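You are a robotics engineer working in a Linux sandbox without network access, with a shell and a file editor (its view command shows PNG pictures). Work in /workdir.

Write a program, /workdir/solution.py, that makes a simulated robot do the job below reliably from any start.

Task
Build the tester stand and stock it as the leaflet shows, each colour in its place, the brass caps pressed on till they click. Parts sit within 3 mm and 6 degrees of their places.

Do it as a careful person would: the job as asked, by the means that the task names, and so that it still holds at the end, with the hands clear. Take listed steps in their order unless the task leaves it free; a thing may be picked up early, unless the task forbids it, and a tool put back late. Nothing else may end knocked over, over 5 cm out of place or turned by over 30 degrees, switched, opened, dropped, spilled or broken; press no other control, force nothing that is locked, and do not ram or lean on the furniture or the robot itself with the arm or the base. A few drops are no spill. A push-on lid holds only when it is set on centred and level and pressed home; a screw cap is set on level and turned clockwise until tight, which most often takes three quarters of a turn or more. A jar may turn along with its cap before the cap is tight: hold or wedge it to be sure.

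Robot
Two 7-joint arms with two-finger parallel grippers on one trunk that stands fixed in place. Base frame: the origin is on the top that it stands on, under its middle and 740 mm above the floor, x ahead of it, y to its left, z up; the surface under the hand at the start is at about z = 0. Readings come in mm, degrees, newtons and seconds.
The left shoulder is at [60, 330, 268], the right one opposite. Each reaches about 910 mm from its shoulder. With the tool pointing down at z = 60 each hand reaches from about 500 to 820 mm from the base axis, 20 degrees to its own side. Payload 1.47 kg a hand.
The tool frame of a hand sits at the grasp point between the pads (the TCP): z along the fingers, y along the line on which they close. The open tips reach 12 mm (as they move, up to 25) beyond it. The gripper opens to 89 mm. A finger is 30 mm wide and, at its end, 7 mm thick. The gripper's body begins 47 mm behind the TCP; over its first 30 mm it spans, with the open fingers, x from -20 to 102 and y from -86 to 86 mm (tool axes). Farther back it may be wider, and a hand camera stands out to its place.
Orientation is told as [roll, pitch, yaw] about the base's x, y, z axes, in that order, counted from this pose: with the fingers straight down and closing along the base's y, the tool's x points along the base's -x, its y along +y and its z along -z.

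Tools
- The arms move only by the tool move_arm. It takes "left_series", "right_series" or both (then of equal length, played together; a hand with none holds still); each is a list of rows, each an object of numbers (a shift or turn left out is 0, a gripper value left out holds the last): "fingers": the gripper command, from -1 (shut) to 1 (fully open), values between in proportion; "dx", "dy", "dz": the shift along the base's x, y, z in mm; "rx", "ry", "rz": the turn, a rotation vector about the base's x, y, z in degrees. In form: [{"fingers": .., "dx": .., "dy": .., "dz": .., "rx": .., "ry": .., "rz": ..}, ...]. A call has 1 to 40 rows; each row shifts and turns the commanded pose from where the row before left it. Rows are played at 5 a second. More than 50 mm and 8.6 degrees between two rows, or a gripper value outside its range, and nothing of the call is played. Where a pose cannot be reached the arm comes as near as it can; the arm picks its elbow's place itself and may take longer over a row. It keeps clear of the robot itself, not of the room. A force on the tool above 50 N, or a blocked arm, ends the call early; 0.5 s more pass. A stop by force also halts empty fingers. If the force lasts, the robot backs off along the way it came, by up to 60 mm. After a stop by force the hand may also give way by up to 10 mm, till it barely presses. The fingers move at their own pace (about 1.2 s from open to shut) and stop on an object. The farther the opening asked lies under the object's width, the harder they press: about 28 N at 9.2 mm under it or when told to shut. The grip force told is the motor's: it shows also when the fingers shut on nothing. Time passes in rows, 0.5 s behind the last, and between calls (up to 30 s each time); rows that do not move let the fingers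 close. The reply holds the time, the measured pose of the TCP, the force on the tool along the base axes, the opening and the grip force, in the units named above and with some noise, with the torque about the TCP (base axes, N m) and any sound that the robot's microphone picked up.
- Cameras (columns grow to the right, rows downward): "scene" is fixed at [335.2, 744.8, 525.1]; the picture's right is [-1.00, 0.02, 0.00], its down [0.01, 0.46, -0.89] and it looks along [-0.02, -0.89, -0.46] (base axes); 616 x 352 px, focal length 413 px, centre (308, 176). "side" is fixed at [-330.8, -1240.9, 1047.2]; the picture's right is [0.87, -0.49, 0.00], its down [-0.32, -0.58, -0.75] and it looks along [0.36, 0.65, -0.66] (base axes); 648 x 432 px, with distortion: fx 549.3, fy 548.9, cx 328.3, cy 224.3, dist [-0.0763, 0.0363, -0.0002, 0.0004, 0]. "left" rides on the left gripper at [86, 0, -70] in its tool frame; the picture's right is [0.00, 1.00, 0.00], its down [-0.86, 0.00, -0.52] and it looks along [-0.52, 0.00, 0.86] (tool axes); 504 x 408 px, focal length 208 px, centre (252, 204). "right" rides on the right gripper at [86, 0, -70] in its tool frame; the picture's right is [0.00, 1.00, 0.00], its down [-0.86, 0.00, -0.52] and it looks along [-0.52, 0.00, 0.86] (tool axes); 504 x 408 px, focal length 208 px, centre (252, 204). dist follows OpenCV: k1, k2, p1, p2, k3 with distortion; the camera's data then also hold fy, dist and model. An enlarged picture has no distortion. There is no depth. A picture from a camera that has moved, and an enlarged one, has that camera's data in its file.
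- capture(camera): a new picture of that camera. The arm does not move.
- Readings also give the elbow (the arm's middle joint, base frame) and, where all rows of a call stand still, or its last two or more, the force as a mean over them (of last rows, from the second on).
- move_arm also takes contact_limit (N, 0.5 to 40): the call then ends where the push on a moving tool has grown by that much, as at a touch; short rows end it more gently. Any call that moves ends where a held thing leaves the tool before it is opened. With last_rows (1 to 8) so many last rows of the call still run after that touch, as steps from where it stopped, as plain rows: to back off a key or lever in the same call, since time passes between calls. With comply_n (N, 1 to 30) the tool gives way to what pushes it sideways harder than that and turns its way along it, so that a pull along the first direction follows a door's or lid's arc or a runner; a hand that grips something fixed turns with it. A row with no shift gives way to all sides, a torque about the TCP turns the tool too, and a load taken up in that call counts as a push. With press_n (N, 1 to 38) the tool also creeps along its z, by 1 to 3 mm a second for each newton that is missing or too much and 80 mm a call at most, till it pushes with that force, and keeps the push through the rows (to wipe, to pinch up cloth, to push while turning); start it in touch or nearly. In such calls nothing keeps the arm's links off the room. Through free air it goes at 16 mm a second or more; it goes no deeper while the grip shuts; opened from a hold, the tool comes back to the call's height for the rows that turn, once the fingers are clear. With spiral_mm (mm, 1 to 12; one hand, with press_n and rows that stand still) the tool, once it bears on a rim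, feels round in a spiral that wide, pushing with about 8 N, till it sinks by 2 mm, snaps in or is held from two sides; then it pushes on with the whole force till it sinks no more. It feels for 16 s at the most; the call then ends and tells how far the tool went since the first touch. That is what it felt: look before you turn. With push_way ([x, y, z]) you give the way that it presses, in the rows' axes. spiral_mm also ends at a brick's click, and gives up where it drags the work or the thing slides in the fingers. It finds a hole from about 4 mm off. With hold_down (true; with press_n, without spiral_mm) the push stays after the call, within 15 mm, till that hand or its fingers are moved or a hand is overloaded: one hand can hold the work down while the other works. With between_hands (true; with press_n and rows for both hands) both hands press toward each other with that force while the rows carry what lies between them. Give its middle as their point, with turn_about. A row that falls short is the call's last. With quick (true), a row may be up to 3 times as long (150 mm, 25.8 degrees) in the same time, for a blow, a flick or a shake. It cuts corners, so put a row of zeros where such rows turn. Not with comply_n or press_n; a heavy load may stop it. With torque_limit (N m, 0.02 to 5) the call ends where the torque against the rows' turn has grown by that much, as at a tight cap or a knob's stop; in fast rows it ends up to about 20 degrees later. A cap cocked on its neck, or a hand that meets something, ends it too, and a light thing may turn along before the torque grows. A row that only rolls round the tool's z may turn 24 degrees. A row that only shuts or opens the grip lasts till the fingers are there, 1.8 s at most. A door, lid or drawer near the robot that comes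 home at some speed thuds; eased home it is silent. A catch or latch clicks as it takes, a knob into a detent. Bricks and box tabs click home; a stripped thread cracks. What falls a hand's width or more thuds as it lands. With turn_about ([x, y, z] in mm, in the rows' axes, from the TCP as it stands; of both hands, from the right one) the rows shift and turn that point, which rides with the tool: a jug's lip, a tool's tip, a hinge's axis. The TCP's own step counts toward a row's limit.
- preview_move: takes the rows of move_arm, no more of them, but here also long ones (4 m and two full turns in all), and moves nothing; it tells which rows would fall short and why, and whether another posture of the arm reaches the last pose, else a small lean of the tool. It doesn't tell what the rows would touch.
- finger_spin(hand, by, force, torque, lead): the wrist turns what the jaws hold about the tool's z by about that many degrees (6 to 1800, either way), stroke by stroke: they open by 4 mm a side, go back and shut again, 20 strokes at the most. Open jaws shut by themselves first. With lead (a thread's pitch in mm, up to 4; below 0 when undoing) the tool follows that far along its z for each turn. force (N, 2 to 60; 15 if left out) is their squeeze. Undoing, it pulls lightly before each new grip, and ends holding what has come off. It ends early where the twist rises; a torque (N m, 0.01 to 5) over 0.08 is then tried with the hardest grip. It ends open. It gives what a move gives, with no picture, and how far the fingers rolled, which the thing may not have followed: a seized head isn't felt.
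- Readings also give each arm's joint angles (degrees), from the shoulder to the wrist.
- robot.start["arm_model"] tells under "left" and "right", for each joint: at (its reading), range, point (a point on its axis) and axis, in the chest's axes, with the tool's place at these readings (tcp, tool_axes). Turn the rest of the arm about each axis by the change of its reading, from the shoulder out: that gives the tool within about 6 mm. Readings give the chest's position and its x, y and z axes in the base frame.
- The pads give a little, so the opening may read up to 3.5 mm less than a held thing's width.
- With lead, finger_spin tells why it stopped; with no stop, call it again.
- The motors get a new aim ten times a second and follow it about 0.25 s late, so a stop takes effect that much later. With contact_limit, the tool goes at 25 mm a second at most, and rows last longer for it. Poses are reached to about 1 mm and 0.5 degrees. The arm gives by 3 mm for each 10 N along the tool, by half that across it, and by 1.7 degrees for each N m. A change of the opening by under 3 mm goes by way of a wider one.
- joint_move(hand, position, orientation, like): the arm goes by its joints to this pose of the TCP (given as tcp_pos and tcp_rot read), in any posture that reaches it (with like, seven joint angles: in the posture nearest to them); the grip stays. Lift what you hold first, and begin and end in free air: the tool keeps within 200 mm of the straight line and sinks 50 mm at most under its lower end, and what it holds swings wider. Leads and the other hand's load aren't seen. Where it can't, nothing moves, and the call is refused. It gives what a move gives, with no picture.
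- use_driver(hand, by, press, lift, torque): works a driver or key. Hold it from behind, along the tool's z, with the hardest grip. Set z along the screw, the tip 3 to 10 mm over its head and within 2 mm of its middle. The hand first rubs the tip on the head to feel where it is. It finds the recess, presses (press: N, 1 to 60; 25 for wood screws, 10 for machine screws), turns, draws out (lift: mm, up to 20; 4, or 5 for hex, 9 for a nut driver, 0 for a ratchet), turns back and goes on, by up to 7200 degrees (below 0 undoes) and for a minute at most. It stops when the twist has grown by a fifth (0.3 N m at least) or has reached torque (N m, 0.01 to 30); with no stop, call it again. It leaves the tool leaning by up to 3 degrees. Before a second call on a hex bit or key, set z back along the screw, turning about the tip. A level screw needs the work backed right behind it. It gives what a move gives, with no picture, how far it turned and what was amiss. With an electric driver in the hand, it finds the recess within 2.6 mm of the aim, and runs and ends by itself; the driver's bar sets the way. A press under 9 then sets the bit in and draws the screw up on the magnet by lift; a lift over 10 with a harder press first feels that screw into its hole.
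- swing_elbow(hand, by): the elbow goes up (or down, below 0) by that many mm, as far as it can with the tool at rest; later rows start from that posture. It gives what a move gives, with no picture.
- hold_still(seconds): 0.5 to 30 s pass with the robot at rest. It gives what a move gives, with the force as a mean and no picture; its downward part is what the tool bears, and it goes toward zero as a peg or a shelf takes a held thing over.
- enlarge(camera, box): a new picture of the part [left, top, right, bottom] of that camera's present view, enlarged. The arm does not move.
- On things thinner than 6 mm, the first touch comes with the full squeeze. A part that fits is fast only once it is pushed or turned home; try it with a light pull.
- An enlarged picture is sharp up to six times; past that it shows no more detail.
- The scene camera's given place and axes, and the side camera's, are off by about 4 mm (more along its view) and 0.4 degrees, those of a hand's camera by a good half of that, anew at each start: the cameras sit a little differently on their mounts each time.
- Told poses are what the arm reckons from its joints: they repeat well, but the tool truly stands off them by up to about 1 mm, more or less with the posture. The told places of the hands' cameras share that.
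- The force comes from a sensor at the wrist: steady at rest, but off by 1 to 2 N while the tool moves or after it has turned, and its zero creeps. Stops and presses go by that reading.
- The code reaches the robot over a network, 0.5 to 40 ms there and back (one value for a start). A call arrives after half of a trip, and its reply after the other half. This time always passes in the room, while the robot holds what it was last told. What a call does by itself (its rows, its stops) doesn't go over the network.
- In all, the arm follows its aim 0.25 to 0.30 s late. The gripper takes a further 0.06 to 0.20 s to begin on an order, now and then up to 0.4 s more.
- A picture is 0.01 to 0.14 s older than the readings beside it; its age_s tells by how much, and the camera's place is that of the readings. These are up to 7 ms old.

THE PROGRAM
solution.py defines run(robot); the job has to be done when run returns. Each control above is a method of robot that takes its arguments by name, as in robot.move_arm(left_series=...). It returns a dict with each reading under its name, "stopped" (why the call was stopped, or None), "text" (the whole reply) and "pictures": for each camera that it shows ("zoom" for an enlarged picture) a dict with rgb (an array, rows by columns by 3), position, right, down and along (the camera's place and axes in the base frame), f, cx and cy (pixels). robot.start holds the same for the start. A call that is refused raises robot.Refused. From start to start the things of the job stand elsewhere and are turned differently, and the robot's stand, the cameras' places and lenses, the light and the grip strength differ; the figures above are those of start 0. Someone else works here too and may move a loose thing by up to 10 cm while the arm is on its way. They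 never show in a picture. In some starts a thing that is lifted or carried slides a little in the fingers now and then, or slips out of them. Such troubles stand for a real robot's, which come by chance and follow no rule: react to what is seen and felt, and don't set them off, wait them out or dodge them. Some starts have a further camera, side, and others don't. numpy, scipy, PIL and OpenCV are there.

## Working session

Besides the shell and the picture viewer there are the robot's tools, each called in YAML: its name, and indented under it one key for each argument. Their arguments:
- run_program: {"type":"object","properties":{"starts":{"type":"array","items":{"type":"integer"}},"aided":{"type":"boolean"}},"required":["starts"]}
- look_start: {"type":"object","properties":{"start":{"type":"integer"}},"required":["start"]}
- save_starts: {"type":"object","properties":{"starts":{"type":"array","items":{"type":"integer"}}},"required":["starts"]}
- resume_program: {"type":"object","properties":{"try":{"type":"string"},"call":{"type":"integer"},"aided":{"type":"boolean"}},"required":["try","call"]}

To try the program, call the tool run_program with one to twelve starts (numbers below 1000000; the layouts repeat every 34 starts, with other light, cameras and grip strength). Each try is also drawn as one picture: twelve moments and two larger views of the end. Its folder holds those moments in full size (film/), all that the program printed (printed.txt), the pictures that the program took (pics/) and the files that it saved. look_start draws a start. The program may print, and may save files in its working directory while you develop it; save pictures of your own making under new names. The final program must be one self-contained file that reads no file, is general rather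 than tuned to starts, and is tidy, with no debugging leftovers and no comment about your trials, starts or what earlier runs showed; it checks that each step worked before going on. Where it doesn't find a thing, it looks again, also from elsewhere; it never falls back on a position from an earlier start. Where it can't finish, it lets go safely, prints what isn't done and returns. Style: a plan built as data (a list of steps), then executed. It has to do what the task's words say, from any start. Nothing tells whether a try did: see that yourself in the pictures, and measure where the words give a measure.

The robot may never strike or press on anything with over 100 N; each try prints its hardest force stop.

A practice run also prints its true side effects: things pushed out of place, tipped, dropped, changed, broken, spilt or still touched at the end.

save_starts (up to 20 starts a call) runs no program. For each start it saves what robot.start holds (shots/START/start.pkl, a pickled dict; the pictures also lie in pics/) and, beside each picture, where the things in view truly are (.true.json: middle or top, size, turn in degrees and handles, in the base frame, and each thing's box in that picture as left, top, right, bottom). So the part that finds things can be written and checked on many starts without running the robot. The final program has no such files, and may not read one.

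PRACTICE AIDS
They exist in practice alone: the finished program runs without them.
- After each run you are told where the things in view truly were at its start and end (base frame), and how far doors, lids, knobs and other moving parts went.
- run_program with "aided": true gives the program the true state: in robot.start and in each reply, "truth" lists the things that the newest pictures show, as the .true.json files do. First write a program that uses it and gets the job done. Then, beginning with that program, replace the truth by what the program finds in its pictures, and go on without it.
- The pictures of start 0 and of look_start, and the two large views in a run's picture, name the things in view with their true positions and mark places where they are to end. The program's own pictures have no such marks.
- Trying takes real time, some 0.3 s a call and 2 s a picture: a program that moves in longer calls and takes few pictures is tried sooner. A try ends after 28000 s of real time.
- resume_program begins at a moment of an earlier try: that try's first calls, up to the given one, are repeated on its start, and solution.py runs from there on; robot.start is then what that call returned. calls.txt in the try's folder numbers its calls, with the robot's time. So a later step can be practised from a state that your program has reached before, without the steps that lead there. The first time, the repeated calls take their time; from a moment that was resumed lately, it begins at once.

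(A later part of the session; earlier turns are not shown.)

```bash
cd /workdir && cat src/a_geom.py src/c_parts.py
```

```text
"""Builds the tester stand and stocks it as its leaflet shows.

The hand cameras find every part by fitting a model of it to their pictures. A planner
picks hand, grasp and posture, each part is measured in the fingers before it goes in,
and each step is checked by sight before the next one begins. Units: mm, degrees, N.
"""
import contextlib
import itertools
import re
from collections import namedtuple

import cv2
import numpy as np
from scipy.sparse.csgraph import dijkstra
from scipy.spatial.transform import Rotation

# ---------------------------------------------------------------- poses

AHEAD, UP = np.array([1.0, 0.0, 0.0]), np.array([0.0, 0.0, 1.0])


def pose(place=(0, 0, 0), axes=None):
    T = np.eye(4)
    T[:3, 3] = place
    if axes is not None:
        T[:3, :3] = axes
    return T


def shift(x=0.0, y=0.0, z=0.0):
    return pose((x, y, z))


def turn(x=0.0, y=0.0, z=0.0):
    """The turn given by a rotation vector in degrees."""
    return pose(axes=Rotation.from_rotvec([x, y, z], degrees=True).as_matrix())


def inverse(T):
    return pose(-T[:3, :3].T @ T[:3, 3], T[:3, :3].T)


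def apply(T, points):
    """Points carried by a pose, or by each of a stack of poses."""
    moved = np.asarray(points, float) @ np.swapaxes(T[..., :3, :3], -1, -2)
    return moved + (T[:3, 3] if T.ndim == 2 else T[..., None, :3, 3])


def rotvec(axes):
    return Rotation.from_matrix(axes[:3, :3]).as_rotvec(degrees=True)


def gap(A, B):
    """Distance and angle between two poses."""
    return (np.linalg.norm(A[:3, 3] - B[:3, 3]),
            np.linalg.norm(rotvec(A[:3, :3] @ B[:3, :3].T)))


def unit(v):
    return v / (np.linalg.norm(v, axis=-1, keepdims=True) + 1e-12)


def angle(a, b):
    return np.degrees(np.arccos(np.clip(unit(a) @ unit(b), -1, 1)))


def heading(v):
    return np.degrees(np.arctan2(v[1], v[0]))


def twisted(T, twists):
    """T moved by each twist (shift, then rotation vector) along its own axes."""
    twists = np.atleast_2d(twists)
    moves = np.tile(np.eye(4), (len(twists), 1, 1))
    moves[:, :3, :3] = Rotation.from_rotvec(twists[:, 3:], degrees=True).as_matrix()
    moves[:, :3, 3] = twists[:, :3]
    return T @ moves


def ramp(values, low, high):
    return np.clip((values - low) / (high - low), 0, 1)


def lattice(*axes):
    return np.array(list(itertools.product(*axes)), float)


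def span(half, step):
    n = int(round(half / step))
    return np.arange(-n, n + 1) * step


# ---------------------------------------------------------------- solids

Solid = namedtuple("Solid", "pose half round")


def block(size, middle=(0, 0, 0)):
    return Solid(shift(*middle), np.array(size) / 2.0, False)


def rod(diameter, low, high):
    half = np.array([diameter, diameter, high - low]) / 2.0
    return Solid(shift(z=(low + high) / 2.0), half, True)


def placed(T, solids):
    return [s._replace(pose=T @ s.pose) for s in solids]


def solid_distance(solid, points):
    local = np.abs((points - solid.pose[:3, 3]) @ solid.pose[:3, :3])
    if solid.round:
        out = np.stack([np.hypot(local[..., 0], local[..., 1]), local[..., 2]], -1) - solid.half[1:]
    else:
        out = local - solid.half
    return np.linalg.norm(np.maximum(out, 0), axis=-1) + np.minimum(out.max(-1), 0)


def room(balls, solids, far=60.0):
    """Least distance between each set of balls (..., n, 4) and the solids, up to `far`."""
    flat = balls.reshape(-1, 4)
    best = np.full(len(flat), far)
    reach = flat[:, 3] + far
    for solid in solids:
        extent = np.abs(solid.pose[:3, :3]) @ solid.half
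        near = np.flatnonzero(np.abs(flat[:, 2] - solid.pose[2, 3]) < extent[2] + reach)
        for k in (1, 0):
            near = near[np.abs(flat[near, k] - solid.pose[k, 3]) < extent[k] + reach[near]]
        if len(near):
            found = solid_distance(solid, flat[near, :3]) - flat[near, 3]
            best[near] = np.minimum(best[near], found)
    return best.reshape(balls.shape[:-1]).min(-1)


def ball_room(a, b):
    """Least distance between two sets of balls, for each of a stack."""
    squares = ((a[..., :3] ** 2).sum(-1)[..., :, None] + (b[..., :3] ** 2).sum(-1)[..., None, :]
               - 2 * a[..., :3] @ np.swapaxes(b[..., :3], -1, -2))
    apart = np.sqrt(np.maximum(squares, 0)) - a[..., :, None, 3] - b[..., None, :, 3]
    return apart.min((-1, -2))


def carried(T, balls):
    centres = apply(T, balls[:, :3])
    return np.concatenate([centres, np.broadcast_to(balls[:, 3:], centres.shape[:-1] + (1,))], -1)


def balls_of(solids, step=16.0):
    """Balls that stand in for the solids in a test for collisions."""
    out = []
    for s in solids:
        radius = min(s.half.min(), 15.0 if s.round else 5.0)
        inner = s.half - radius
        axes = [np.linspace(-h, h, int(np.ceil(2 * h / step)) + 1) for h in inner]
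        centres = lattice(*axes)
        if s.round:
            centres[:, :2] = unit(centres[:, :2]) * inner[0]
        out.append(np.c_[apply(s.pose, centres), np.full(len(centres), radius)])
    return np.vstack(out)


def entry(eye, ways, solid, slack=0.0):
    """Where each ray from the eye enters the solid, in lengths of its way; inf if it misses."""
    start = (eye - solid.pose[:3, 3]) @ solid.pose[:3, :3]
    way = ways @ solid.pose[:3, :3] + 1e-9
    half = solid.half - slack
    a, b = (-half - start) / way, (half - start) / way
    enter, leave = np.minimum(a, b), np.maximum(a, b)
    if solid.round:
        square = way[..., 0] ** 2 + way[..., 1] ** 2
        middle = -(way[..., :2] @ start[:2]) / square
        root = np.sqrt(np.maximum(middle ** 2 - (start[:2] @ start[:2] - half[0] ** 2) / square, 0))
        enter[..., 0], leave[..., 0] = middle - root, middle + root
    enter = np.maximum(np.maximum(enter[..., 0], enter[..., 1]), np.maximum(enter[..., 2], 0))
    return np.where(enter < np.minimum(np.minimum(leave[..., 0], leave[..., 1]), leave[..., 2]), enter, np.inf)


# ---------------------------------------------------------------- the parts
# A part's frame has z up from the middle of its foot and x along its length. An edge sample
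# is a point, a direction and the normals of the two faces that meet there; a paint sample
# is a point and a normal, filed under a tint ("own" stands for the colour of the thing).


def segment(a, b, first, second, step):
    a, b = np.array(a, float), np.array(b, float)
    count = max(1, round(np.linalg.norm(b - a) / step))
    return [(a + (b - a) * (k + 0.5) / count, unit(b - a), first, second) for k in range(count)]


def prism(outline, thickness, step):
    """The edges of an outline (x, z; anticlockwise from the front) drawn out along y."""
    corners = np.array([(x, 0, z) for x, z in outline], float)
    ahead = np.roll(corners, -1, 0)
    normals, half = unit(np.cross(ahead - corners, [0, -1, 0])), np.array([0, thickness / 2, 0])
    out = []
    for k, (a, b) in enumerate(zip(corners, ahead)):
        out += segment(a - half, a + half, normals[k - 1], normals[k], step)
        for face in (half, -half):
            out += segment(a + face, b + face, normals[k], unit(face), step)
    return out


def slab(length, thickness, low, high, step):
    x = length / 2
    return prism([(-x, low), (x, low), (x, high), (-x, high)], thickness, step)


def spun(edges, *yaws):
    return [np.array(edge) @ turn(z=yaw)[:3, :3].T for yaw in yaws for edge in edges]


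def mirrored(half):
    return half + [(-x, z) for x, z in half[::-1]]


def slot(x, y, z, length, width, step, normal=UP):
    corners = [(x + i * length / 2, y + j * width / 2, z) for i, j in ((1, 1), (-1, 1), (-1, -1), (1, -1))]
    return [e for k in range(4) for e in segment(corners[k - 1], corners[k], normal, normal, step)]


def spokes(count):
    angles = np.arange(count) * 2 * np.pi / count
    return np.c_[np.cos(angles), np.sin(angles), np.zeros(count)]


def ring(radius, z, step, x=0.0, y=0.0, faces=(90, 90)):
    """A level circle; `faces` tells how far the normals that meet there point upward."""
    return [((x, y, z) + radius * out, np.cross(UP, out),
             *(np.cos(rise) * out + np.sin(rise) * UP for rise in np.radians(faces)))
            for out in spokes(round(2 * np.pi * radius / step))]


def flank(profile, step):
    """Samples (radius, z, normal's radial and upward part) along a turned profile."""
    return [(p[0], p[2], way[2], -way[0]) for (r0, z0), (r1, z1) in profile
            for p, way, _, _ in segment((r0, 0, z0), (r1, 0, z1), UP, UP, step)]


def patch(xs, ys, zs, normal):
    return [(point, normal) for point in lattice(xs, ys, zs)]


def band(radius, heights, count=8):
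    return [(radius * out + z * UP, out) for out in spokes(count) for z in heights]


def both_faces(xs, thickness, zs):
    return [p for s in (1, -1) for p in patch(xs, [s * thickness / 2], zs, (0, s, 0))]


# The jaws close along the part's y (across = 0) or x (across = 90) on `width`, `x` from its
# middle. The fingers go down to the height `tip`; slanted, they go `reach` past the middle.
Grip = namedtuple("Grip", "across width x tip reach cost")


class Kind:
    """The shape, the look and the handling of one kind of thing; no holes reach into its core."""

    def __init__(self, name, solids, edges, paint, flanks=(), turns=(0, 180), lying=(), grips=(), core=None):
        self.name, self.solids, self.turns, self.grips = name, solids, turns, grips
        self.core = [core] if core else solids
        self.edges, self.flanks = np.array(edges, float), np.array(flanks, float).reshape(-1, 4)
        self.paint = {tint: np.array(samples, float) for tint, samples in paint.items()}
        self.round = bool(len(flanks))
        self.corners = np.vstack([apply(s.pose, s.half * (
            np.vstack([spokes(12) + UP, spokes(12) - UP]) if s.round else lattice(*[(-1, 1)] * 3)))
            for s in solids])
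        self.middle = (self.corners.min(0) + self.corners.max(0)) / 2
        self.radius = np.linalg.norm(self.corners - self.middle, axis=1).max()
        self.rests = [np.eye(4)] + [turn(*way) for way in lying]
        self.flip = pose(self.middle) @ turn(y=180) @ pose(-self.middle)
        self.balls = balls_of(solids) if grips else None

    def outline(self, eyes, skip=1):
        """Edge points and directions for each eye (in the part's frame), and which face it."""
        points, ways, *normals = np.swapaxes(self.edges[::skip], 0, 1)
        facing = np.maximum(*(eyes @ n.T - (n * points).sum(1) for n in normals)) > 0
        points, ways = (np.broadcast_to(a, (len(eyes),) + a.shape) for a in (points, ways))
        radius, z, outward, upward = self.flanks[::skip].T
        cosine = ((radius - upward * (eyes[:, 2:] - z) / outward)
                  / (np.hypot(eyes[:, :1], eyes[:, 1:2]) + 1e-6))
        for side in (1, -1) if self.round else ():
            around = np.arctan2(eyes[:, 1:2], eyes[:, :1]) + side * np.arccos(np.clip(cosine, -1, 1))
            c, s = np.cos(around), np.sin(around)
            points = np.hstack([points, np.stack([radius * c, radius * s, z + 0 * c], -1)])
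            ways = np.hstack([ways, np.stack([-upward * c, -upward * s, outward + 0 * c], -1)])
            facing = np.hstack([facing, np.abs(cosine) < 0.9])
        return points, ways, facing


COLUMNS = (-93, -31, 31, 93)
COLOURS = ("purple", "pink", "green", "yellow")
ON_SIDE, ON_END, UPSIDE_DOWN = (90, 0, 0), (0, 90, 0), (180, 0, 0)

BASE = Kind(
    "base", [block((300, 172, 26), (0, 0, 13))],
    slot(0, 0, 26, 300, 172, 6)
    + [e for x in COLUMNS for e in ring(20.65, 26, 4, x, -32) + slot(x, -72, 26, 43.2, 5.3, 4)]
    + [e for s in (1, -1) for e in slot(132 * s, 26, 26, 13, 51, 4) + slot(110 * s, 70, 26, 17, 17, 4)],
    {"wood": patch((-140, -62, 0, 62, 140), (-60, 10, 78), [26], UP)},
    turns=(0,), core=block((300, 172, 10), (0, 0, 5)))
CHEEK = Kind(
    "cheek", [block((50, 12, 60), (0, 0, 30)), block((22, 12, 20), (0, 0, 70))],
    prism(mirrored([(25, 1.5), (25, 60), (11, 60), (11, 78.9)]), 12, 2.5) + slot(0, 0, 80.1, 19.8, 9.8, 2.5),
    {"wood": both_faces((-18, 0, 18), 12, (20, 50)) + patch((-18, 18), [0], [60], UP)},
    lying=[ON_SIDE, ON_END], grips=[Grip(90, 50, 0, 30, 4.5, 0), Grip(0, 12, 0, 40, 16, 1.5)])
SHELF = Kind(
    "shelf", [block((290, 50, 20), (0, 0, 10))],
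    slot(0, 0, 20, 290, 50, 5) + slab(290, 50, 0, 20, 14)
    + [e for x in COLUMNS for e in ring(15.5, 20, 3.5, x)]
    + [e for s in (1, -1) for z, normal in ((20, UP), (0, -UP)) for e in slot(132 * s, 0, z, 13, 23, 3, normal)],
    {"wood": [p for z, normal in ((20, UP), (0, -UP)) for p in patch((-118, -62, 0, 62, 118), (-18, 0, 18), [z], normal)]
     + both_faces((-100, 0, 100), 50, [10])},
    lying=[ON_END, ON_SIDE, UPSIDE_DOWN], grips=[Grip(0, 50, x, 3, 16, abs(x) / 40) for x in (0, -62, 62)], core=block((290, 50, 5), (0, 0, 2.5)))
BOTTLE = Kind(
    "serum bottle", [rod(30, 0, 57), rod(20, 57, 79), rod(9.4, 79, 96)],
    ring(15, 2.4, 3, faces=(-90, 0)) + ring(15.1, 17.3, 3, faces=(0, 0)) + ring(15.2, 50, 3, faces=(0, 0))
    + ring(9.6, 77.9, 2.5, faces=(30, 90)) + ring(4.6, 93.3, 2.5, faces=(10, 60)),
    {"own": band(15, (20, 47)), "dark": band(10, (66, 75), 5) + patch((-6, 6), (-6, 6), [79], UP)
     + patch([0], [0], (90, 94), UP)},
    flank([((15.1, 3), (15.1, 54)), ((10.5, 64), (10.5, 77)), ((4.95, 80), (4.95, 92))], 3),
    turns=range(0, 360, 10), lying=[ON_SIDE],
    grips=[Grip(0, 30, 0, 32, 12, 0), Grip(0, 30, 0, 20, 12, 0.3), Grip(0, 30, 0, 30, 5, 1), Grip(0, 20.5, 0, 62, 6, 2)])
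JAR = Kind(
    "cream jar", [rod(40, 0, 40)],
    ring(20, 2.2, 3.5, faces=(-90, 0)) + ring(20.1, 15.1, 3, faces=(0, 0))
    + ring(20.2, 38.8, 3, faces=(0, 45)) + ring(18.8, 40.3, 2.5, faces=(45, 90)),
    {"own": band(20, (26, 35), 10) + patch((-12, 0, 12), (-12, 0, 12), [40], UP)},
    flank([((20.1, 3), (20.1, 38))], 3),
    turns=range(0, 360, 10), lying=[ON_SIDE, UPSIDE_DOWN],
    grips=[Grip(0, 40, 0, 20, 17, 0), Grip(0, 40, 0, 27, 6, 0.7)])
PLATE = Kind(
    "name plate", [block((42, 4, 34), (0, 0, 17))], slab(42, 4, 1.2, 34, 2),
    {"own": both_faces(span(14, 4.7), 4, (6, 9, 12)) + both_faces((-17, 0, 17), 4, (18, 31.5))
     + patch((-15, -5, 5, 15), [0], [34], UP)
     + [p for s in (1, -1) for p in patch([21 * s], [0], (4, 12, 20, 28), (s, 0, 0))]},
    lying=[ON_SIDE], grips=[Grip(90, 42, 0, 18.5, 1, 0), Grip(0, 4, 0, 19, 16, 3)])
POST = Kind(
    "forked post",
    [block((16, 16, 170), (0, 0, 85))] + [block((16, 5.4, 52), (0, y, 196)) for y in (-5.3, 5.3)],
    spun(prism(mirrored([(8, 1.5), (8, 221.6), (2.5, 221.6), (2.5, 170)]), 16, 3), 90),
    {"brown": band(8, (40, 90, 140, 165), 4)},
    lying=[ON_SIDE, ON_END],
    grips=[Grip(across, 16, 0, tip, 6.5, cost) for across in (0, 90) for tip, cost in ((170, 0), (115, 0.5))])
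SIGN = Kind(
    "header sign", [block((256, 4, 38), (0, 0, 33)), block((202, 4, 14), (0, 0, 7))],
    prism(mirrored([(101, 1.2), (101, 15.2), (128, 15.2), (128, 52)]), 4, 3),
    {"green": both_faces((-115, -90, -70, 70, 90, 115), 4, (25, 45)) + patch(span(100, 40), [0], [52], UP)},
    lying=[ON_SIDE], grips=[Grip(0, 4, -36, 22, 16, 0), Grip(0, 4, 0, 22, 16, 1)])
CAP = Kind(
    "brass cap", [block((23.2, 23.2, 13), (0, 0, 6.5))],
    spun([e for x, z, face in ((11.45, 0.25, -UP), (11.45, 10.6, AHEAD), (11.05, 12.85, UP))
          for e in segment((x, -x, z), (x, x, z), AHEAD, face, 2.5)]
         + segment((11.45, 11.45, 0), (11.45, 11.45, 10.6), AHEAD, np.cross(UP, AHEAD), 2.5), 0, 90, 180, 270),
    {"brass": patch((-7, 0, 7), (-7, 0, 7), [13], UP) + band(11.6, [6], 4)},
    turns=range(0, 360, 90), lying=[ON_SIDE, UPSIDE_DOWN], grips=[Grip(0, 23.2, 0, 2.5, 9.5, 0)])

# Where the rack holds its parts, and the size of each holder.
RACK_PLACES = ([(CHEEK, shift(x, 30, 9), (60, 21, 8)) for x in (-105, -20)]
               + [(PLATE, shift(x, 88, 9) @ turn(z=90), (52, 13, 8)) for x in (-120, -65, -10, 45)]
               + [(POST, shift(115, y, 9) @ turn(z=90), (26, 26, 24)) for y in (85, 30)]
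               + [(SIGN, shift(0, -25, 9), (212, 13, 10))])
RACK = Kind(
    "rack", [block((300, 240, 9), (0, 0, 4.5))]
    + [s for _, T, size in RACK_PLACES for s in placed(T, [block(size, (0, 0, size[2] / 2))])],
    slot(0, 0, 9, 300, 240, 6),
    {"wood": patch(span(130, 65), (-100, -60, 0, 65), [9], UP),
     "green": [(point + (0, -25, 9), normal) for point, normal in SIGN.paint["green"]]},
    turns=(0,), core=block((300, 240, 9), (0, 0, 4.5)))
BOARD = Kind("board", [block((250, 230, 9), (0, 0, 4.5))], slot(0, 0, 9, 250, 230, 6),
             {"wood": patch(span(110, 55), span(100, 50), [9], UP)})

# The leaflet leans back; its plan view shows the colours of the four columns as discs.
PAGE = turn(x=55)
PAGE_RULES = [((-210, 0), (210, 0)), ((-210, 0), (-210, 297)), ((210, 0), (210, 297))]
DISCS = apply(PAGE, [(x, 29, 4) for x in (88, 113, 138, 163)])
LEAFLET = Kind(
    "leaflet", placed(PAGE, [block((424, 300, 8), (0, 148, 0))]) + [block((424, 110, 130), (0, 150, 65))],
    [np.array(e) @ PAGE[:3, :3].T for e in slot(127, 41, 4, 121, 64, 5) + [
        e for a, b in PAGE_RULES for e in segment((*a, 4), (*b, 4), UP, UP, 10)]],
    {"wood": np.array(patch((73, 100, 125, 150, 178), (18, 41, 60), [4], UP)) @ PAGE[:3, :3].T}, turns=(0,))


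class Socket:
    """A hole that holds a part of one kind; `seat` is that part's pose on the holder."""

    def __init__(self, kind, holder, seat):
        self.kind, self.holder, self.seat = kind, holder, seat

    def pose(self):
        return None if self.holder.pose is None else self.holder.pose @ self.seat


class Thing:
    """One thing on the table. `pose` is None while its place is not known."""

    def __init__(self, kind, colour=None):
        self.kind, self.colour = kind, colour
        self.pose = self.socket = self.lost_at = None
        self.doubtful = False

    def __str__(self):
        return f"{self.colour} {self.kind.name}" if self.colour else self.kind.name

    def hue(self):
        return self.colour or next(iter(self.kind.paint)).replace("brass", "yellow")

    def solids(self):
        return placed(self.pose, self.kind.solids)

    def middle(self):
        return apply(self.pose, self.kind.middle)

    def corners(self):
        return apply(self.pose, self.kind.corners)

    def upright(self):
        return angle(self.pose[:3, 2], UP) < 10

    def lose(self):
        self.lost_at, self.doubtful = self.middle(), True
        self.pose = self.socket = None


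def matched(kind, T, like):
    """Of the poses in which the part looks as it does at T, the one nearest to `like`."""
    relative = T[:3, :3].T @ like[:3, :3]
    twist = heading((relative[0, 0] + relative[1, 1], relative[1, 0] - relative[0, 1]))
    step = 360 / len(kind.turns)
    return T @ turn(z=twist if kind.round else step * round(twist / step))
```

```bash
cd /workdir && cat src/d_vision.py && cat dev/dbg.py dev/t19.py dev/replay.py
```

```text
# ---------------------------------------------------------------- seeing

# For each tint: its hue, how far that may be off, and the saturation from which it counts.
TINTS = {"purple": (269, 27, 0.2), "pink": (344, 17, 0.22), "green": (124, 42, 0.18),
         "yellow": (44, 10, 0.55), "brass": (43, 10, 0.62), "wood": (33, 13, 0.3), "brown": (22, 16, 0.3)}
OPPONENT = np.array([[0.33, 0.34, 0.33], [0.8, -0.8, 0], [0.35, 0.35, -0.7]], np.float32)
DEPTH_CELL, FAR = 3, 1e4


def colour_cast(pictures):
    """The colour that grey things have in these pictures."""
    pixels = np.vstack([p[::4, ::4].reshape(-1, 3) for p in pictures]).astype(np.float32) + 1
    pixels = pixels[(pixels.min(1) > 0.72 * pixels.max(1)) & (pixels.min(1) > 45) & (pixels.max(1) < 245)]
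    return np.median(pixels / pixels.mean(1, keepdims=True), 0) if len(pixels) > 100 else np.ones(3, np.float32)


class View:
    """A picture from an arm's camera, with the parts of the robot that are in its way."""

    def __init__(self, picture, arm, blinds):
        self.arm, self.told, self.blinds = arm, arm.tool @ MOUNT, blinds
        self.load = arm.load.solids() if arm.load else []
        self.f, self.centre = picture["f"], np.array([picture["cx"], picture["cy"]]) - 0.5
        self.rgb = np.asarray(picture["rgb"])
        self.size = np.array(self.rgb.shape[1::-1])
        self.maps = {}

    def camera(self):
        return self.told @ self.arm.mount

    def pixels(self, points):
        """Where points given in the camera's frame appear."""
        return self.centre + self.f * points[..., :2] / np.maximum(points[..., 2:], 1.0)

    def rays(self, pixels):
        return np.concatenate([(pixels - self.centre) / self.f, np.ones(pixels.shape[:-1] + (1,))], -1)

    def smooth(self):
        if "smooth" not in self.maps:
            self.maps["smooth"] = cv2.GaussianBlur(self.rgb.astype(np.float32), (0, 0), 0.7) @ OPPONENT.T
        return self.maps["smooth"]

    def grain(self, blur):
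        """For each pixel, the doubled direction of the edges near it; near 1 long on a clear edge."""
        if blur not in self.maps:
            image = cv2.GaussianBlur(self.smooth(), (0, 0), 0.45 * blur)
            dx, dy = (cv2.Sobel(image, -1, *order) * (np.hypot(0.9, 0.45 * blur) / 3.2)
                      for order in ((1, 0), (0, 1)))
            xx, yy, xy = ((a * b).sum(-1) for a, b in ((dx, dx), (dy, dy), (dx, dy)))
            power = xx + yy + (0.16 * image[..., 0] + 4) ** 2
            self.maps[blur] = cv2.GaussianBlur(np.dstack([(xx - yy) / power, 2 * xy / power]), (0, 0), 0.5 * blur)
        return self.maps[blur]

    def tint(self, name):
        """How well each pixel matches a tint, from 0 to 1."""
        if "hsv" not in self.maps:
            balanced = cv2.GaussianBlur(self.rgb.astype(np.float32), (0, 0), 0.8) / self.arm.cast
            self.maps["hsv"] = cv2.split(cv2.cvtColor(balanced.astype(np.float32), cv2.COLOR_RGB2HSV))
        if name not in self.maps:
            hue, saturation, value = self.maps["hsv"]
            light = value / np.percentile(value[::8, ::8], 70)
            if name == "dark":
                self.maps[name] = ramp(light, 0.6, 0.35)
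            else:
                middle, width, least = TINTS[name]
                off = np.abs((hue - middle + 180) % 360 - 180)
                self.maps[name] = (ramp(off, 1.4 * width, 0.7 * width) * ramp(value, 14, 28)
                                   * ramp(saturation, least - 0.1, least + 0.08)
                                   * (ramp(light, 0.9, 0.7) if name == "brown" else 1))
        return self.maps[name]

    def depths(self, solids):
        """How far the camera sees in each cell of its picture before one of the solids."""
        cells = np.ceil(self.size / DEPTH_CELL).astype(int)
        rays = self.rays(np.dstack(np.meshgrid(*map(np.arange, cells))) * DEPTH_CELL + 1.0)
        depth = np.full(cells[::-1], FAR, np.float32)
        for solid in placed(inverse(self.camera()), solids):
            corners = apply(solid.pose, solid.half * lattice(*[(-1, 1)] * 3))
            if corners[:, 2].max() > 10:
                spots = self.pixels(corners) / DEPTH_CELL
                (u0, v0), (u1, v1) = np.clip([spots.min(0) - 1, spots.max(0) + 2], 0, cells).astype(int)
                if u1 > u0 and v1 > v0:
                    depth[v0:v1, u0:u1] = np.minimum(depth[v0:v1, u0:u1], entry(np.zeros(3), rays[v0:v1, u0:u1], solid))
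        return depth


class Sight:
    """A view of one thing among the solids that may hide it, without the places of the masks."""

    def __init__(self, view, solids, masks=()):
        if "blinds" not in view.maps:
            view.maps["blinds"] = cv2.erode(view.depths(view.blinds), np.ones((3, 3), np.uint8))
        self.view, self.depth = view, np.minimum(view.maps["blinds"], view.depths(solids))
        self.depth[view.depths(masks) < FAR] = 0

    def scale(self, T):
        """The size of a pixel at this pose."""
        return np.linalg.norm(T[:3, 3] - self.view.told[:3, 3]) / self.view.f

    def spots(self, points):
        """The pixels of points in the camera's frame, and which of them are in plain view."""
        pixels = self.view.pixels(points)
        inside = np.clip(pixels, 2, self.view.size - 3)
        u, v = np.moveaxis((inside + 0.5).astype(int), -1, 0)
        seen = ((pixels[..., 0] == inside[..., 0]) & (pixels[..., 1] == inside[..., 1]) & (points[..., 2] > 20)
                & (points[..., 2] < self.depth[v // DEPTH_CELL, u // DEPTH_CELL] + 3))
        return (v, u), seen

    def edge_votes(self, kind, poses, coarse):
        """For each pose, the summed likeness of its outline to the picture, and the count."""
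        local = inverse(self.view.camera()) @ poses
        eyes = -np.einsum("nji,nj->ni", local[:, :3, :3], local[:, :3, 3])
        skip = max(1, len(kind.edges) // (70 if len(poses) > 1500 else 160))
        points, ways, facing = kind.outline(eyes, skip)
        points, ways = apply(local, points), ways @ np.swapaxes(local[:, :3, :3], 1, 2)
        at, seen = self.spots(points)
        seen &= facing
        du, dv = (ways[..., k] * points[..., 2] - ways[..., 2] * points[..., k] for k in (0, 1))
        distance = np.median(np.linalg.norm(local[:, :3, 3], axis=1))
        grain = self.view.grain(2 ** int(np.clip(np.round(np.log2(coarse * self.view.f / distance)), 0, 4)))[at]
        likeness = (grain[..., 0] * (dv ** 2 - du ** 2) - grain[..., 1] * 2 * du * dv) / (du ** 2 + dv ** 2 + 1e-6)
        return np.array([(likeness * seen).sum(1), seen.sum(1)]) * skip

    def paint_votes(self, samples, tint, poses):
        local = inverse(self.view.camera()) @ poses
        points, normals = apply(local, samples[:, 0]), samples[:, 1] @ np.swapaxes(local[:, :3, :3], 1, 2)
        at, seen = self.spots(points)
        weight = seen * ramp(-(normals * unit(points)).sum(-1), 0.1, 0.5)
        return np.array([(self.view.tint(tint)[at] * weight).sum(1), weight.sum(1)])

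    def matches(self, kind, T, reach):
        """For each visible edge sample: its place, the way across it, and the nearest edges."""
        camera = self.view.camera()
        local = inverse(camera) @ T
        eye = inverse(local)[:3, 3]
        points, ways, facing = (a[0] for a in kind.outline(eye[None]))
        rays = points - eye
        length = np.linalg.norm(rays, axis=1)
        for solid in kind.solids:
            facing = facing & (entry(eye, rays, solid, 0.5) > 1 - 3 / length)
        points, ways = apply(local, points), ways @ local[:3, :3].T
        across = np.cross(unit(points), ways)
        slant = np.linalg.norm(across, axis=1)
        keep = facing & self.spots(points)[1] & (slant > 0.15)
        points, ways, across = points[keep], ways[keep] / slant[keep, None], unit(across[keep])
        if not len(points):
            return None
        pixel = np.median(points[:, 2]) / self.view.f
        step = max(0.7 * pixel, reach / 30)
        offsets = span(reach + 3 * step, step)
        image = self.view.smooth()
        profile = 0
        for along in span(max(1.5 * pixel, 0.8), max(0.75 * pixel, 0.4)):
            line = (points + along * ways)[:, None] + offsets[:, None] * across[:, None]
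            profile = profile + cv2.remap(image, self.view.pixels(line).astype(np.float32), None,
                                          cv2.INTER_LINEAR, borderMode=cv2.BORDER_REPLICATE) / 5
        rise = np.linalg.norm(profile[:, 2:] - profile[:, :-2], axis=-1)
        before, here, after = rise[:, :-2], rise[:, 1:-1], rise[:, 2:]
        contrast = here / (0.045 * profile[:, 2:-2, 0] + 2.5)
        strength = np.where((here > before) & (here >= after), contrast ** 2 / (contrast ** 2 + 1), 0)
        places = offsets[2:-2] + step * np.clip((after - before) / (2 * (2 * here - before - after) + 1e-6), -0.5, 0.5)
        best = np.argsort(-strength / (1 + (places / reach) ** 2), axis=1)[:, :4]
        places, strength = (np.take_along_axis(a, best, 1) for a in (places, strength))
        return Matches(apply(camera, points), across @ camera[:3, :3].T, places, strength,
                       slant[keep], np.full(len(points), pixel))


Matches = namedtuple("Matches", "points across places strength slant pixel")
Fit = namedtuple("Fit", "kind pose edges paint count")


def paint_share(thing, poses, sights):
    """How well the colours at each pose are those of the thing."""
    total, count = np.stack([
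        sum(s.paint_votes(samples, thing.colour if tint == "own" else tint, poses) for s in sights)
        for tint, samples in thing.kind.paint.items()], 1)
    weight = np.minimum(count, 2) + 0.1
    return np.prod(((total + 0.02) / (count + 1)) ** (weight / weight.sum(0)), 0)


def likeness(thing, poses, sights, coarse):
    out = []
    for part in np.array_split(poses, len(poses) // 4000 + 1):
        total, count = sum(s.edge_votes(thing.kind, part, coarse) for s in sights)
        out.append(total / (count + 0.15 * len(thing.kind.edges)) + 0.4 * paint_share(thing, part, sights))
    return np.concatenate(out)


def moved(poses, frames, twists):
    """Each pose moved by a twist along the axes of its frame."""
    return twisted(frames, twists) @ np.linalg.inv(frames) @ poses


def central(kind, poses, axes=None):
    """Frames at the middle of the part, with the given axes or those of the table."""
    frames = np.tile(pose(axes=axes), (len(poses), 1, 1))
    frames[:, :3, 3] = apply(poses, kind.middle[None])[:, 0]
    return frames


def distinct(kind, poses, scores, apart, most):
    """The best poses, leaving out those that nearly repeat a better one."""
    order = np.argsort(-scores)[:60 * most]
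    reach = np.abs(kind.corners - kind.middle).max(0)
    axes = poses[order, :3, :3]
    first = axes[:, :, 0] * (not kind.round)
    marks = np.hstack([apply(poses[order], kind.middle[None])[:, 0], axes[:, :, 2] * reach[2] * 0.7,
                       first * reach[0] * 0.7 if len(kind.turns) == 1 else first * first[:, :1] * reach[0] * 0.5])
    kept, free = [], np.ones(len(order), bool)
    while free.any() and len(kept) < most:
        k = np.argmax(free)
        kept.append(order[k])
        free &= np.linalg.norm(marks - marks[k], axis=1) > apart
    return poses[kept]


def narrow(thing, poses, sights, coarse, sigma, axes, random, most=24):
    """Anneals a cloud of poses toward those that look most like the thing."""
    kind = thing.kind
    while True:
        best = distinct(kind, poses, likeness(thing, poses, sights, coarse), 1.5 * coarse, most)
        if coarse < 1.3:
            return best
        spread = np.minimum(sigma, np.repeat([0.7 * coarse, np.degrees(0.9 * coarse / kind.radius)], 3))
        poses = np.repeat(best, 40, 0)
        twists = random.normal(size=(len(poses), 6)) * spread
        twists[::40] = 0
        poses = moved(poses, central(kind, poses, axes), twists)
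        coarse, most = coarse / 1.6, max(8, int(most / 1.4))


def levers(frame, found):
    """How far each matched sample moves across its edge with each twist of the frame."""
    across = found.across @ frame[:3, :3]
    return np.hstack([across, np.radians(np.cross(apply(inverse(frame), found.points), across))])


def twist_between(frame, start, end):
    change = inverse(frame) @ end @ inverse(start) @ frame
    return np.r_[change[:3, 3], rotvec(change)]


MOUNT_SIGMA = np.array([2.5, 2.5, 2.5, 0.3, 0.3, 0.3])

# A thing's pose starts at `pose` and is held near `expected` by `sigma`, along the axes of `frame`.
Prior = namedtuple("Prior", "thing pose sights expected frame sigma")


def refine(priors, arms=()):
    """Pulls the outlines of things onto the edges seen; also solves for these arms' camera mounts."""
    stiffness = np.concatenate([p.sigma for p in priors] + [MOUNT_SIGMA] * len(arms)) ** -2.0
    poses = [p.pose for p in priors]
    for blur in (1.6, 1.0, 0.6, 0.4)[int(priors[0].sigma[:3].max() < 1.5):]:
        found = [(p, s.view, s.matches(p.thing.kind, T, 3 * blur * max(1, s.scale(T))))
                 for p, T in zip(priors, poses) for s in p.sights]
        found = [item for item in found if item[2]]
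        if not found:
            return [Fit(p.thing.kind, T, 0.0, 0.0, 0) for p, T in zip(priors, poses)]
        slopes = np.vstack([np.hstack([levers(p.frame, f) * (p is owner) for p in priors]
                                      + [levers(view.camera(), f) * -int(arm is view.arm) for arm in arms])
                            for owner, view, f in found])
        places, strength, slant, pixel = (np.concatenate([getattr(f, name) for *_, f in found])
                                          for name in ("places", "strength", "slant", "pixel"))
        width = blur * np.maximum(1, 1.3 * pixel)[:, None]
        trust = 0.25 * slant / np.maximum(0.3, 0.6 * pixel) ** 2
        offset = np.concatenate([twist_between(p.frame, p.expected, T) for p, T in zip(priors, poses)]
                                + [twist_between(np.eye(4), np.eye(4), arm.mount) for arm in arms])
        step = np.zeros(len(stiffness))
        for _ in range(5):
            pull = strength * np.exp(-0.5 * ((places - (slopes @ step)[:, None]) / width) ** 2)
            weight = pull / (pull.sum(1, keepdims=True) + 0.25) * trust[:, None]
            step = np.linalg.solve((slopes.T * weight.sum(1)) @ slopes + np.diag(stiffness),
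                                   slopes.T @ (weight * places).sum(1) - stiffness * offset)
        twists = step.reshape(-1, 6)
        poses = [moved(T, p.frame, twist)[0] for p, T, twist in zip(priors, poses, twists)]
        for arm, twist in zip(arms, twists[len(priors):]):
            arm.mount = twisted(arm.mount, twist)[0]
    near = (strength * np.exp(-0.5 * ((places - (slopes @ step)[:, None]) / (1.3 * width)) ** 2)).max(1)
    shares = [slant * np.concatenate([np.full(len(f.points), p is owner) for owner, _, f in found]) for p in priors]
    return [Fit(p.thing.kind, T, near @ share / (share.sum() + 5), paint_share(p.thing, T[None], p.sights)[0],
                share.sum()) for p, T, share in zip(priors, poses, shares)]


def lowest(kind, poses):
    return apply(poses, kind.corners)[..., 2].min(-1)


def guesses(thing, sights, rest, floors, count, random):
    """Poses that lay a level edge of the thing on an edge that is seen beside its colour."""
    kind, spots = thing.kind, []
    for sight in sights:
        view, camera = sight.view, sight.view.camera()
        tint = np.max([view.tint(thing.colour if name == "own" else name) for name in kind.paint
                       if name != "dark"], 0)
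        grain = view.grain(1)
        v, u = np.nonzero((cv2.dilate(cv2.blur(tint, (2, 2)), np.ones((5, 5))) > 0.55)
                          & (np.hypot(grain[..., 0], grain[..., 1]) > 0.3))
        normal = np.arctan2(grain[v, u, 1], grain[v, u, 0]) / 2
        pixels = np.c_[u, v]
        rays = [view.rays(p) @ camera[:3, :3].T for p in (pixels, pixels + np.c_[-np.sin(normal), np.cos(normal)])]
        depth = sight.depth[v // DEPTH_CELL, u // DEPTH_CELL]
        found = np.hstack([np.tile(camera[:3, 3], (len(u), 1)), rays[0], np.cross(*rays), depth[:, None]])
        spots.append(found[(rays[0][:, 2] < -0.2) & (camera[2, 3] + depth * rays[0][:, 2] < max(floors) + 8)])
    spots = np.vstack(spots)
    if not len(spots):
        return np.zeros((0, 4, 4))
    tries = 4 * count
    poses = np.tile(rest, (tries, 1, 1))
    if kind.grips:
        lean = random.normal(size=(tries, 3)) * [1, 1, 0] * min(30, 600 / kind.radius if not kind.round else 30)
        poses = twisted(np.eye(4), np.c_[0 * lean, lean * (random.random((tries, 1)) < 0.3)]) @ poses
    poses[:, 2, 3] = random.choice(floors, tries) - lowest(kind, poses)
    edges = np.array([*kind.edges, *(((r, 0, z), UP, UP, UP) for r, z, _, _ in kind.flanks)])
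    edge = edges[random.integers(len(edges), size=tries)] @ np.swapaxes(poses[:, :3, :3], 1, 2)
    level = np.flatnonzero((np.abs(edge[:, 1, 2]) < 0.25) & (edge[:, 2:, 2].max(1) > -0.1))[:count]
    poses, edge = poses[level], edge[level]
    eye, ray, normal = np.swapaxes(spots[random.integers(len(spots), size=len(poses)), :9].reshape(-1, 3, 3), 0, 1)
    target = eye + ray * ((edge[:, 0, 2] + poses[:, 2, 3] - eye[:, 2]) / ray[:, 2])[:, None]
    yaw = heading(normal.T) + random.choice((-90, 90), len(poses)) - heading(edge[:, 1].T)
    spin = twisted(np.eye(4), np.outer(yaw, [0, 0, 0, 0, 0, 1]))
    poses = spin @ poses
    poses[:, :2, 3] = (target - (spin[:, :3, :3] @ edge[:, 0, :, None])[..., 0])[:, :2]
    return poses



# ---- development logging
import pickle as _pickle, time as _time, traceback as _tb, builtins as _b
np.set_printoptions(suppress=True, precision=1, linewidth=200)
class _D: log=None; t=0; looks=[]; calls=0; cap=1000; hook=None; b=None; truth=None
class _Cap(Exception): pass
def _log(*a):
    if _D.log is None: _D.log=open('log.txt','w')
    _b.print('%4d %4.0f'%(_D.calls,_D.t),*a,file=_D.log,flush=True)
def print(*a):
    _log('##',*a); _b.print(_D.calls,*a)
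def _wrap(cls,name,after=None,before=None):
    old=getattr(cls,name)
    def new(self,*a,**k):
        c=before(self,*a,**k) if before else None
        r=old(self,*a,**k)
        if after: after(self,r,c,*a,**k)
        return r
    setattr(cls,name,new)
class _Robot:
    def __init__(s,r): s.r=r; s.start=r.start; s.Refused=r.Refused
    def __getattr__(s,n):
        f=getattr(s.r,n)
        def g(**k):
            _D.calls+=1
            if _D.calls>_D.cap or _time.process_time()>1500: raise _Cap()
            try: r=f(**k)
            except s.Refused as e: _log('REFUSED',n,str(e)[:200]); raise
            _D.t=r.get('t',_D.t); _D.truth=r.get('truth')
            tx=r.get('text','')
            for l in tx.split('\n'):
                if any(w in l for w in('sound','heard','click','thud','went since')): _log('   TEXT',l[:200])
            return r
        return g
def _state(m): return [(t.kind.name,t.colour,t.pose,m.sockets.index(t.socket) if t.socket else None) for t in m.things]
def _look(m,v,c,arm,*a,**k):
    v.n=_D.calls; _D.b=m
    _D.looks.append(dict(n=_D.calls,truth=_D.truth,hand=arm.hand,tool=arm.tool,mount=arm.mount,cast=arm.cast,f=v.f,centre=v.centre,width=arm.width,joints={h:x.joints for h,x in m.arms.items()},other=m.other(arm).balls(),load=m.things.index(arm.load) if arm.load else None,things=_state(m)))
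_wrap(Finder,'look',_look)
_names={id(v):k for k,v in dict(FLAT=FLAT,LOOSE=LOOSE,STANDING=STANDING,STILL=STILL,FIRM=FIRM,SWAYED=SWAYED,PROUD=PROUD,GRIPPED=GRIPPED,SLID=SLID,SLIPPED=SLIPPED).items()}
def _fit(m,f,c,thing,sights,expected,sigma,frame=None):
    fr=central(thing.kind,expected[None])[0] if frame is None else frame
    if len(sights)<5: _log('  fit',thing,[s.view.n for s in sights],'%d/%d n%d'%(100*f.edges,100*f.paint,f.count),_names.get(id(sigma),''),twist_between(fr,expected,f.pose),'' if plausible(f) else 'BAD')
_wrap(Finder,'fit',_fit)
_wrap(Finder,"search",lambda m,f,c,thing,views,*a,**k:_log('  search',thing,f and ('%d/%d n%d'%(100*f.edges,100*f.paint,f.count),apply(f.pose,thing.kind.middle).round().tolist(),round(angle(f.pose[:3,2],UP))),'' if convincing(f) else 'BAD'))
_wrap(Finder,'calibrate',lambda m,r,c,th,views:_log('  mounts',len(views),*[twist_between(np.eye(4),np.eye(4),a.mount).round(2).tolist() for a in m.arms.values()]))
def _play(m,r,c,arm,steps,width=None,**o):
    _log('  play',arm.hand[0],len(steps),np.sum(steps,0),'w%.1f'%arm.width,'F',arm.force,'err',np.r_[arm.tool[:3,3]-arm.aim[:3,3],rotvec(arm.tool@inverse(arm.aim))],'moved',arm.tool[:3,3]-c[:3,3],r['stopped'] or '')
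_wrap(Mover,'play',_play,lambda m,arm,*a,**k:arm.tool)
_wrap(Mover,'swing',lambda m,r,c,arm,j,*a:_log('  swing',arm.hand[0],arm.joints.round().astype(int).tolist(),arm.tool[:3,3].round(),'dq %.0f'%np.abs(arm.joints-j).max()))
def _pick(m,ch,*a,**k):
    th=ch.thing
    _log('PICK',th,th.middle().round(),'tilt %d'%angle(th.pose[:3,2],UP),ch.arm.hand,'%.1f'%ch.cost,'w%g'%ch.grasp.width,'lean %d'%round(np.degrees(np.arctan2(ch.grasp.hold[0,2],-ch.grasp.hold[2,2]))),'to',apply(ch.place.part,th.kind.middle).round(),'tilt %d'%angle(ch.place.part[:3,2],UP))
_wrap(Builder,'pick',None,_pick)
_wrap(Builder,'sink',lambda m,r,c,arm,step:_log('SINK',step,r,'proud %.1f'%(arm.load.pose[2,3]-m.seat(step)[2,3]),'calls',_D.calls-c,'at',twist_between(step.socket.pose(),matched(step.kind,step.socket.pose(),arm.load.pose),arm.load.pose)),lambda *a:_D.calls)
_wrap(Builder,'examine',lambda m,r,c,th:_log('EXAMINED',th,th.pose is not None and (th.middle().round().tolist(),round(angle(th.pose[:3,2],UP)))))
_wrap(Builder,'survey',lambda m,r,c:_log('SURVEYED',[str(t) for t in m.missing()],'pinned',sum(bool(t.socket) for t in m.parts),'base',m.base.middle(),'%.1f'%heading(m.base.pose[:3,0])))
_run=run
def run(robot):
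    t=_time.time()
    try: _run(_Robot(robot))
    except _Cap: print('CAPPED')
    except Exception: _log(_tb.format_exc()); _b.print(_tb.format_exc()[-300:])
    _log('END real %.0f cpu %.0f'%(_time.time()-t,_time.process_time()))
    _pickle.dump(_D.looks,open('looks.pkl','wb'))
from replay import *
import time
class Rb:
    def __init__(s): pass
def survey(run):
    R=Run(run); ks=sorted(R.L)[:8]
    b=Surveyor.__new__(Surveyor)
    old=Finder.__init__
    def init(self,robot):
        self.arms={h:Arm(h) for h in HANDS}; self.keep_out=[]; self.random=np.random.default_rng(int(os.environ.get('SEED',0)))
    Finder.__init__=init; Surveyor.__init__(b,None); Finder.__init__=old
    views=[]
    for n in ks:
        R.L[n]['load']=None; R.L[n]['mount']=np.eye(4); views.append(R.view(n,b))
    for arm in b.arms.values(): arm.cast=colour_cast([v.rgb for v in views if v.arm is arm])
    sc={}; os_=b.search
    def search(th,v):
        f=os_(th,v); sc[th]=f; return f
    b.search=search
    t=time.time()
    for count in (1,4):
        b.find(b.things[:count],views); b.calibrate([b.base,b.rack,b.board],views)
    b.find(b.parts,views)
    print(run,'%.0fs'%(time.time()-t),'missing',[str(t) for t in b.missing()],'pinned',sum(bool(t.socket) for t in b.parts),
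      *['| %s %s t%d %d/%d'%(str(th)[:9],th.middle().round().astype(int).tolist(),angle(th.pose[:3,2],UP),100*sc[th].edges,100*sc[th].paint) for th in b.parts if th.pose is not None and (th.kind is CAP or not th.upright() or merit(sc[th])<0.7)],flush=True)
    return b,views
import os
if __name__=='__main__':
    for r in sys.argv[1:]:
        try: survey(r)
        except Exception as e: print(r,'ERR',repr(e))
from vis import *
import lib
np.set_printoptions(suppress=True,precision=1,linewidth=200)
K={k.name:k for k in (LEAFLET,BASE,RACK,BOARD,CHEEK,POST,SIGN,PLATE,SHELF,BOTTLE,JAR,CAP)}
class Run:
    def __init__(s,d):
        s.d=glob.glob(f'/workdir/runs/{d}*')[0] if not d.startswith('/') else d
        s.L={l['n']:l for l in pickle.load(open(s.d+'/looks.pkl','rb'))}
        P=sorted((p for p in glob.glob(s.d+'/pics/*.png') if '/000_' not in p),key=lambda p:int(p.split('/')[-1].split('_')[0])); s.P=dict(zip(sorted(s.L),P[max(len(P)-len(s.L),0):]))
    def finder(s,n):
        l=s.L[n]; f=Finder.__new__(Finder); f.random=np.random.default_rng(0); f.keep_out=[]; f.sockets=[]; f.arms={h:Arm(h) for h in HANDS}; f.things=[]
        for k,c,T,h in l['things']:
            t=Thing(K[k],c); t.pose=T; f.things.append(t)
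        return f
    def view(s,n,f):
        l=s.L[n]; a=f.arms[l['hand']]; a.tool,a.mount,a.cast,a.width,a.joints=l['tool'],l['mount'],l['cast'],l['width'],l['joints'][l['hand']]
        a.load=f.things[l['load']] if l['load'] is not None else None
        rgb=cv2.imread(s.P[n])[:,:,::-1]
        balls=np.vstack([a.limbs(),l['other']])
        bl=placed(a.tool,hand_solids(a.width))+MAST+[block([1.8*r]*3,at) for *at,r in balls]
        return View(dict(f=l['f'],cx=l['centre'][0]+.5,cy=l['centre'][1]+.5,rgb=rgb),a,bl)
    def after(s,n):
        ks=sorted(s.L); i=ks.index(n)
        while i+1<len(ks) and ks[i+1]==ks[i]+1: i+=1
        return ks[min(i+1,len(ks)-1)]
def paint(f,v,scale=1,gain=1.4,only=None):
    im=cv2.resize(np.clip(v.rgb[:,:,::-1]*gain,0,255).astype(np.uint8),None,fx=scale,fy=scale,interpolation=cv2.INTER_CUBIC)
    for th in only or f.things:
        if th.pose is None: continue
        m=f.sights(th,[v])[0].matches(th.kind,th.pose,2)
        if m is None: continue
        for u,w in ((v.pixels(apply(inverse(v.camera()),m.points))+0.5)*scale-0.5).round().astype(int):
            if u>=0 and w>=0: im[w:w+2,u:u+2]=(0,255,0) if th is v.arm.load else (0,0,255)
    return im
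if __name__=='__main__':
    ims=[]
    for a in sys.argv[1:]:
        if '_' in a: R=Run(a); continue
        n=int(a); f=R.finder(R.after(n)); l=R.L[n]; l2=R.L[R.after(n)]
        if l['load'] is not None:
            f.things[l['load']].pose=l['tool']@inverse(l2['tool'])@f.things[l['load']].pose if l2['load']==l['load'] else l['things'][l['load']][2]
        im=paint(f,R.view(n,f)); cv2.putText(im,str(n),(3,13),0,.45,(0,255,255),1); ims.append(im)
    mont(ims,min(len(ims),3 if len(ims) in(3,5,6,9) else 4))
```

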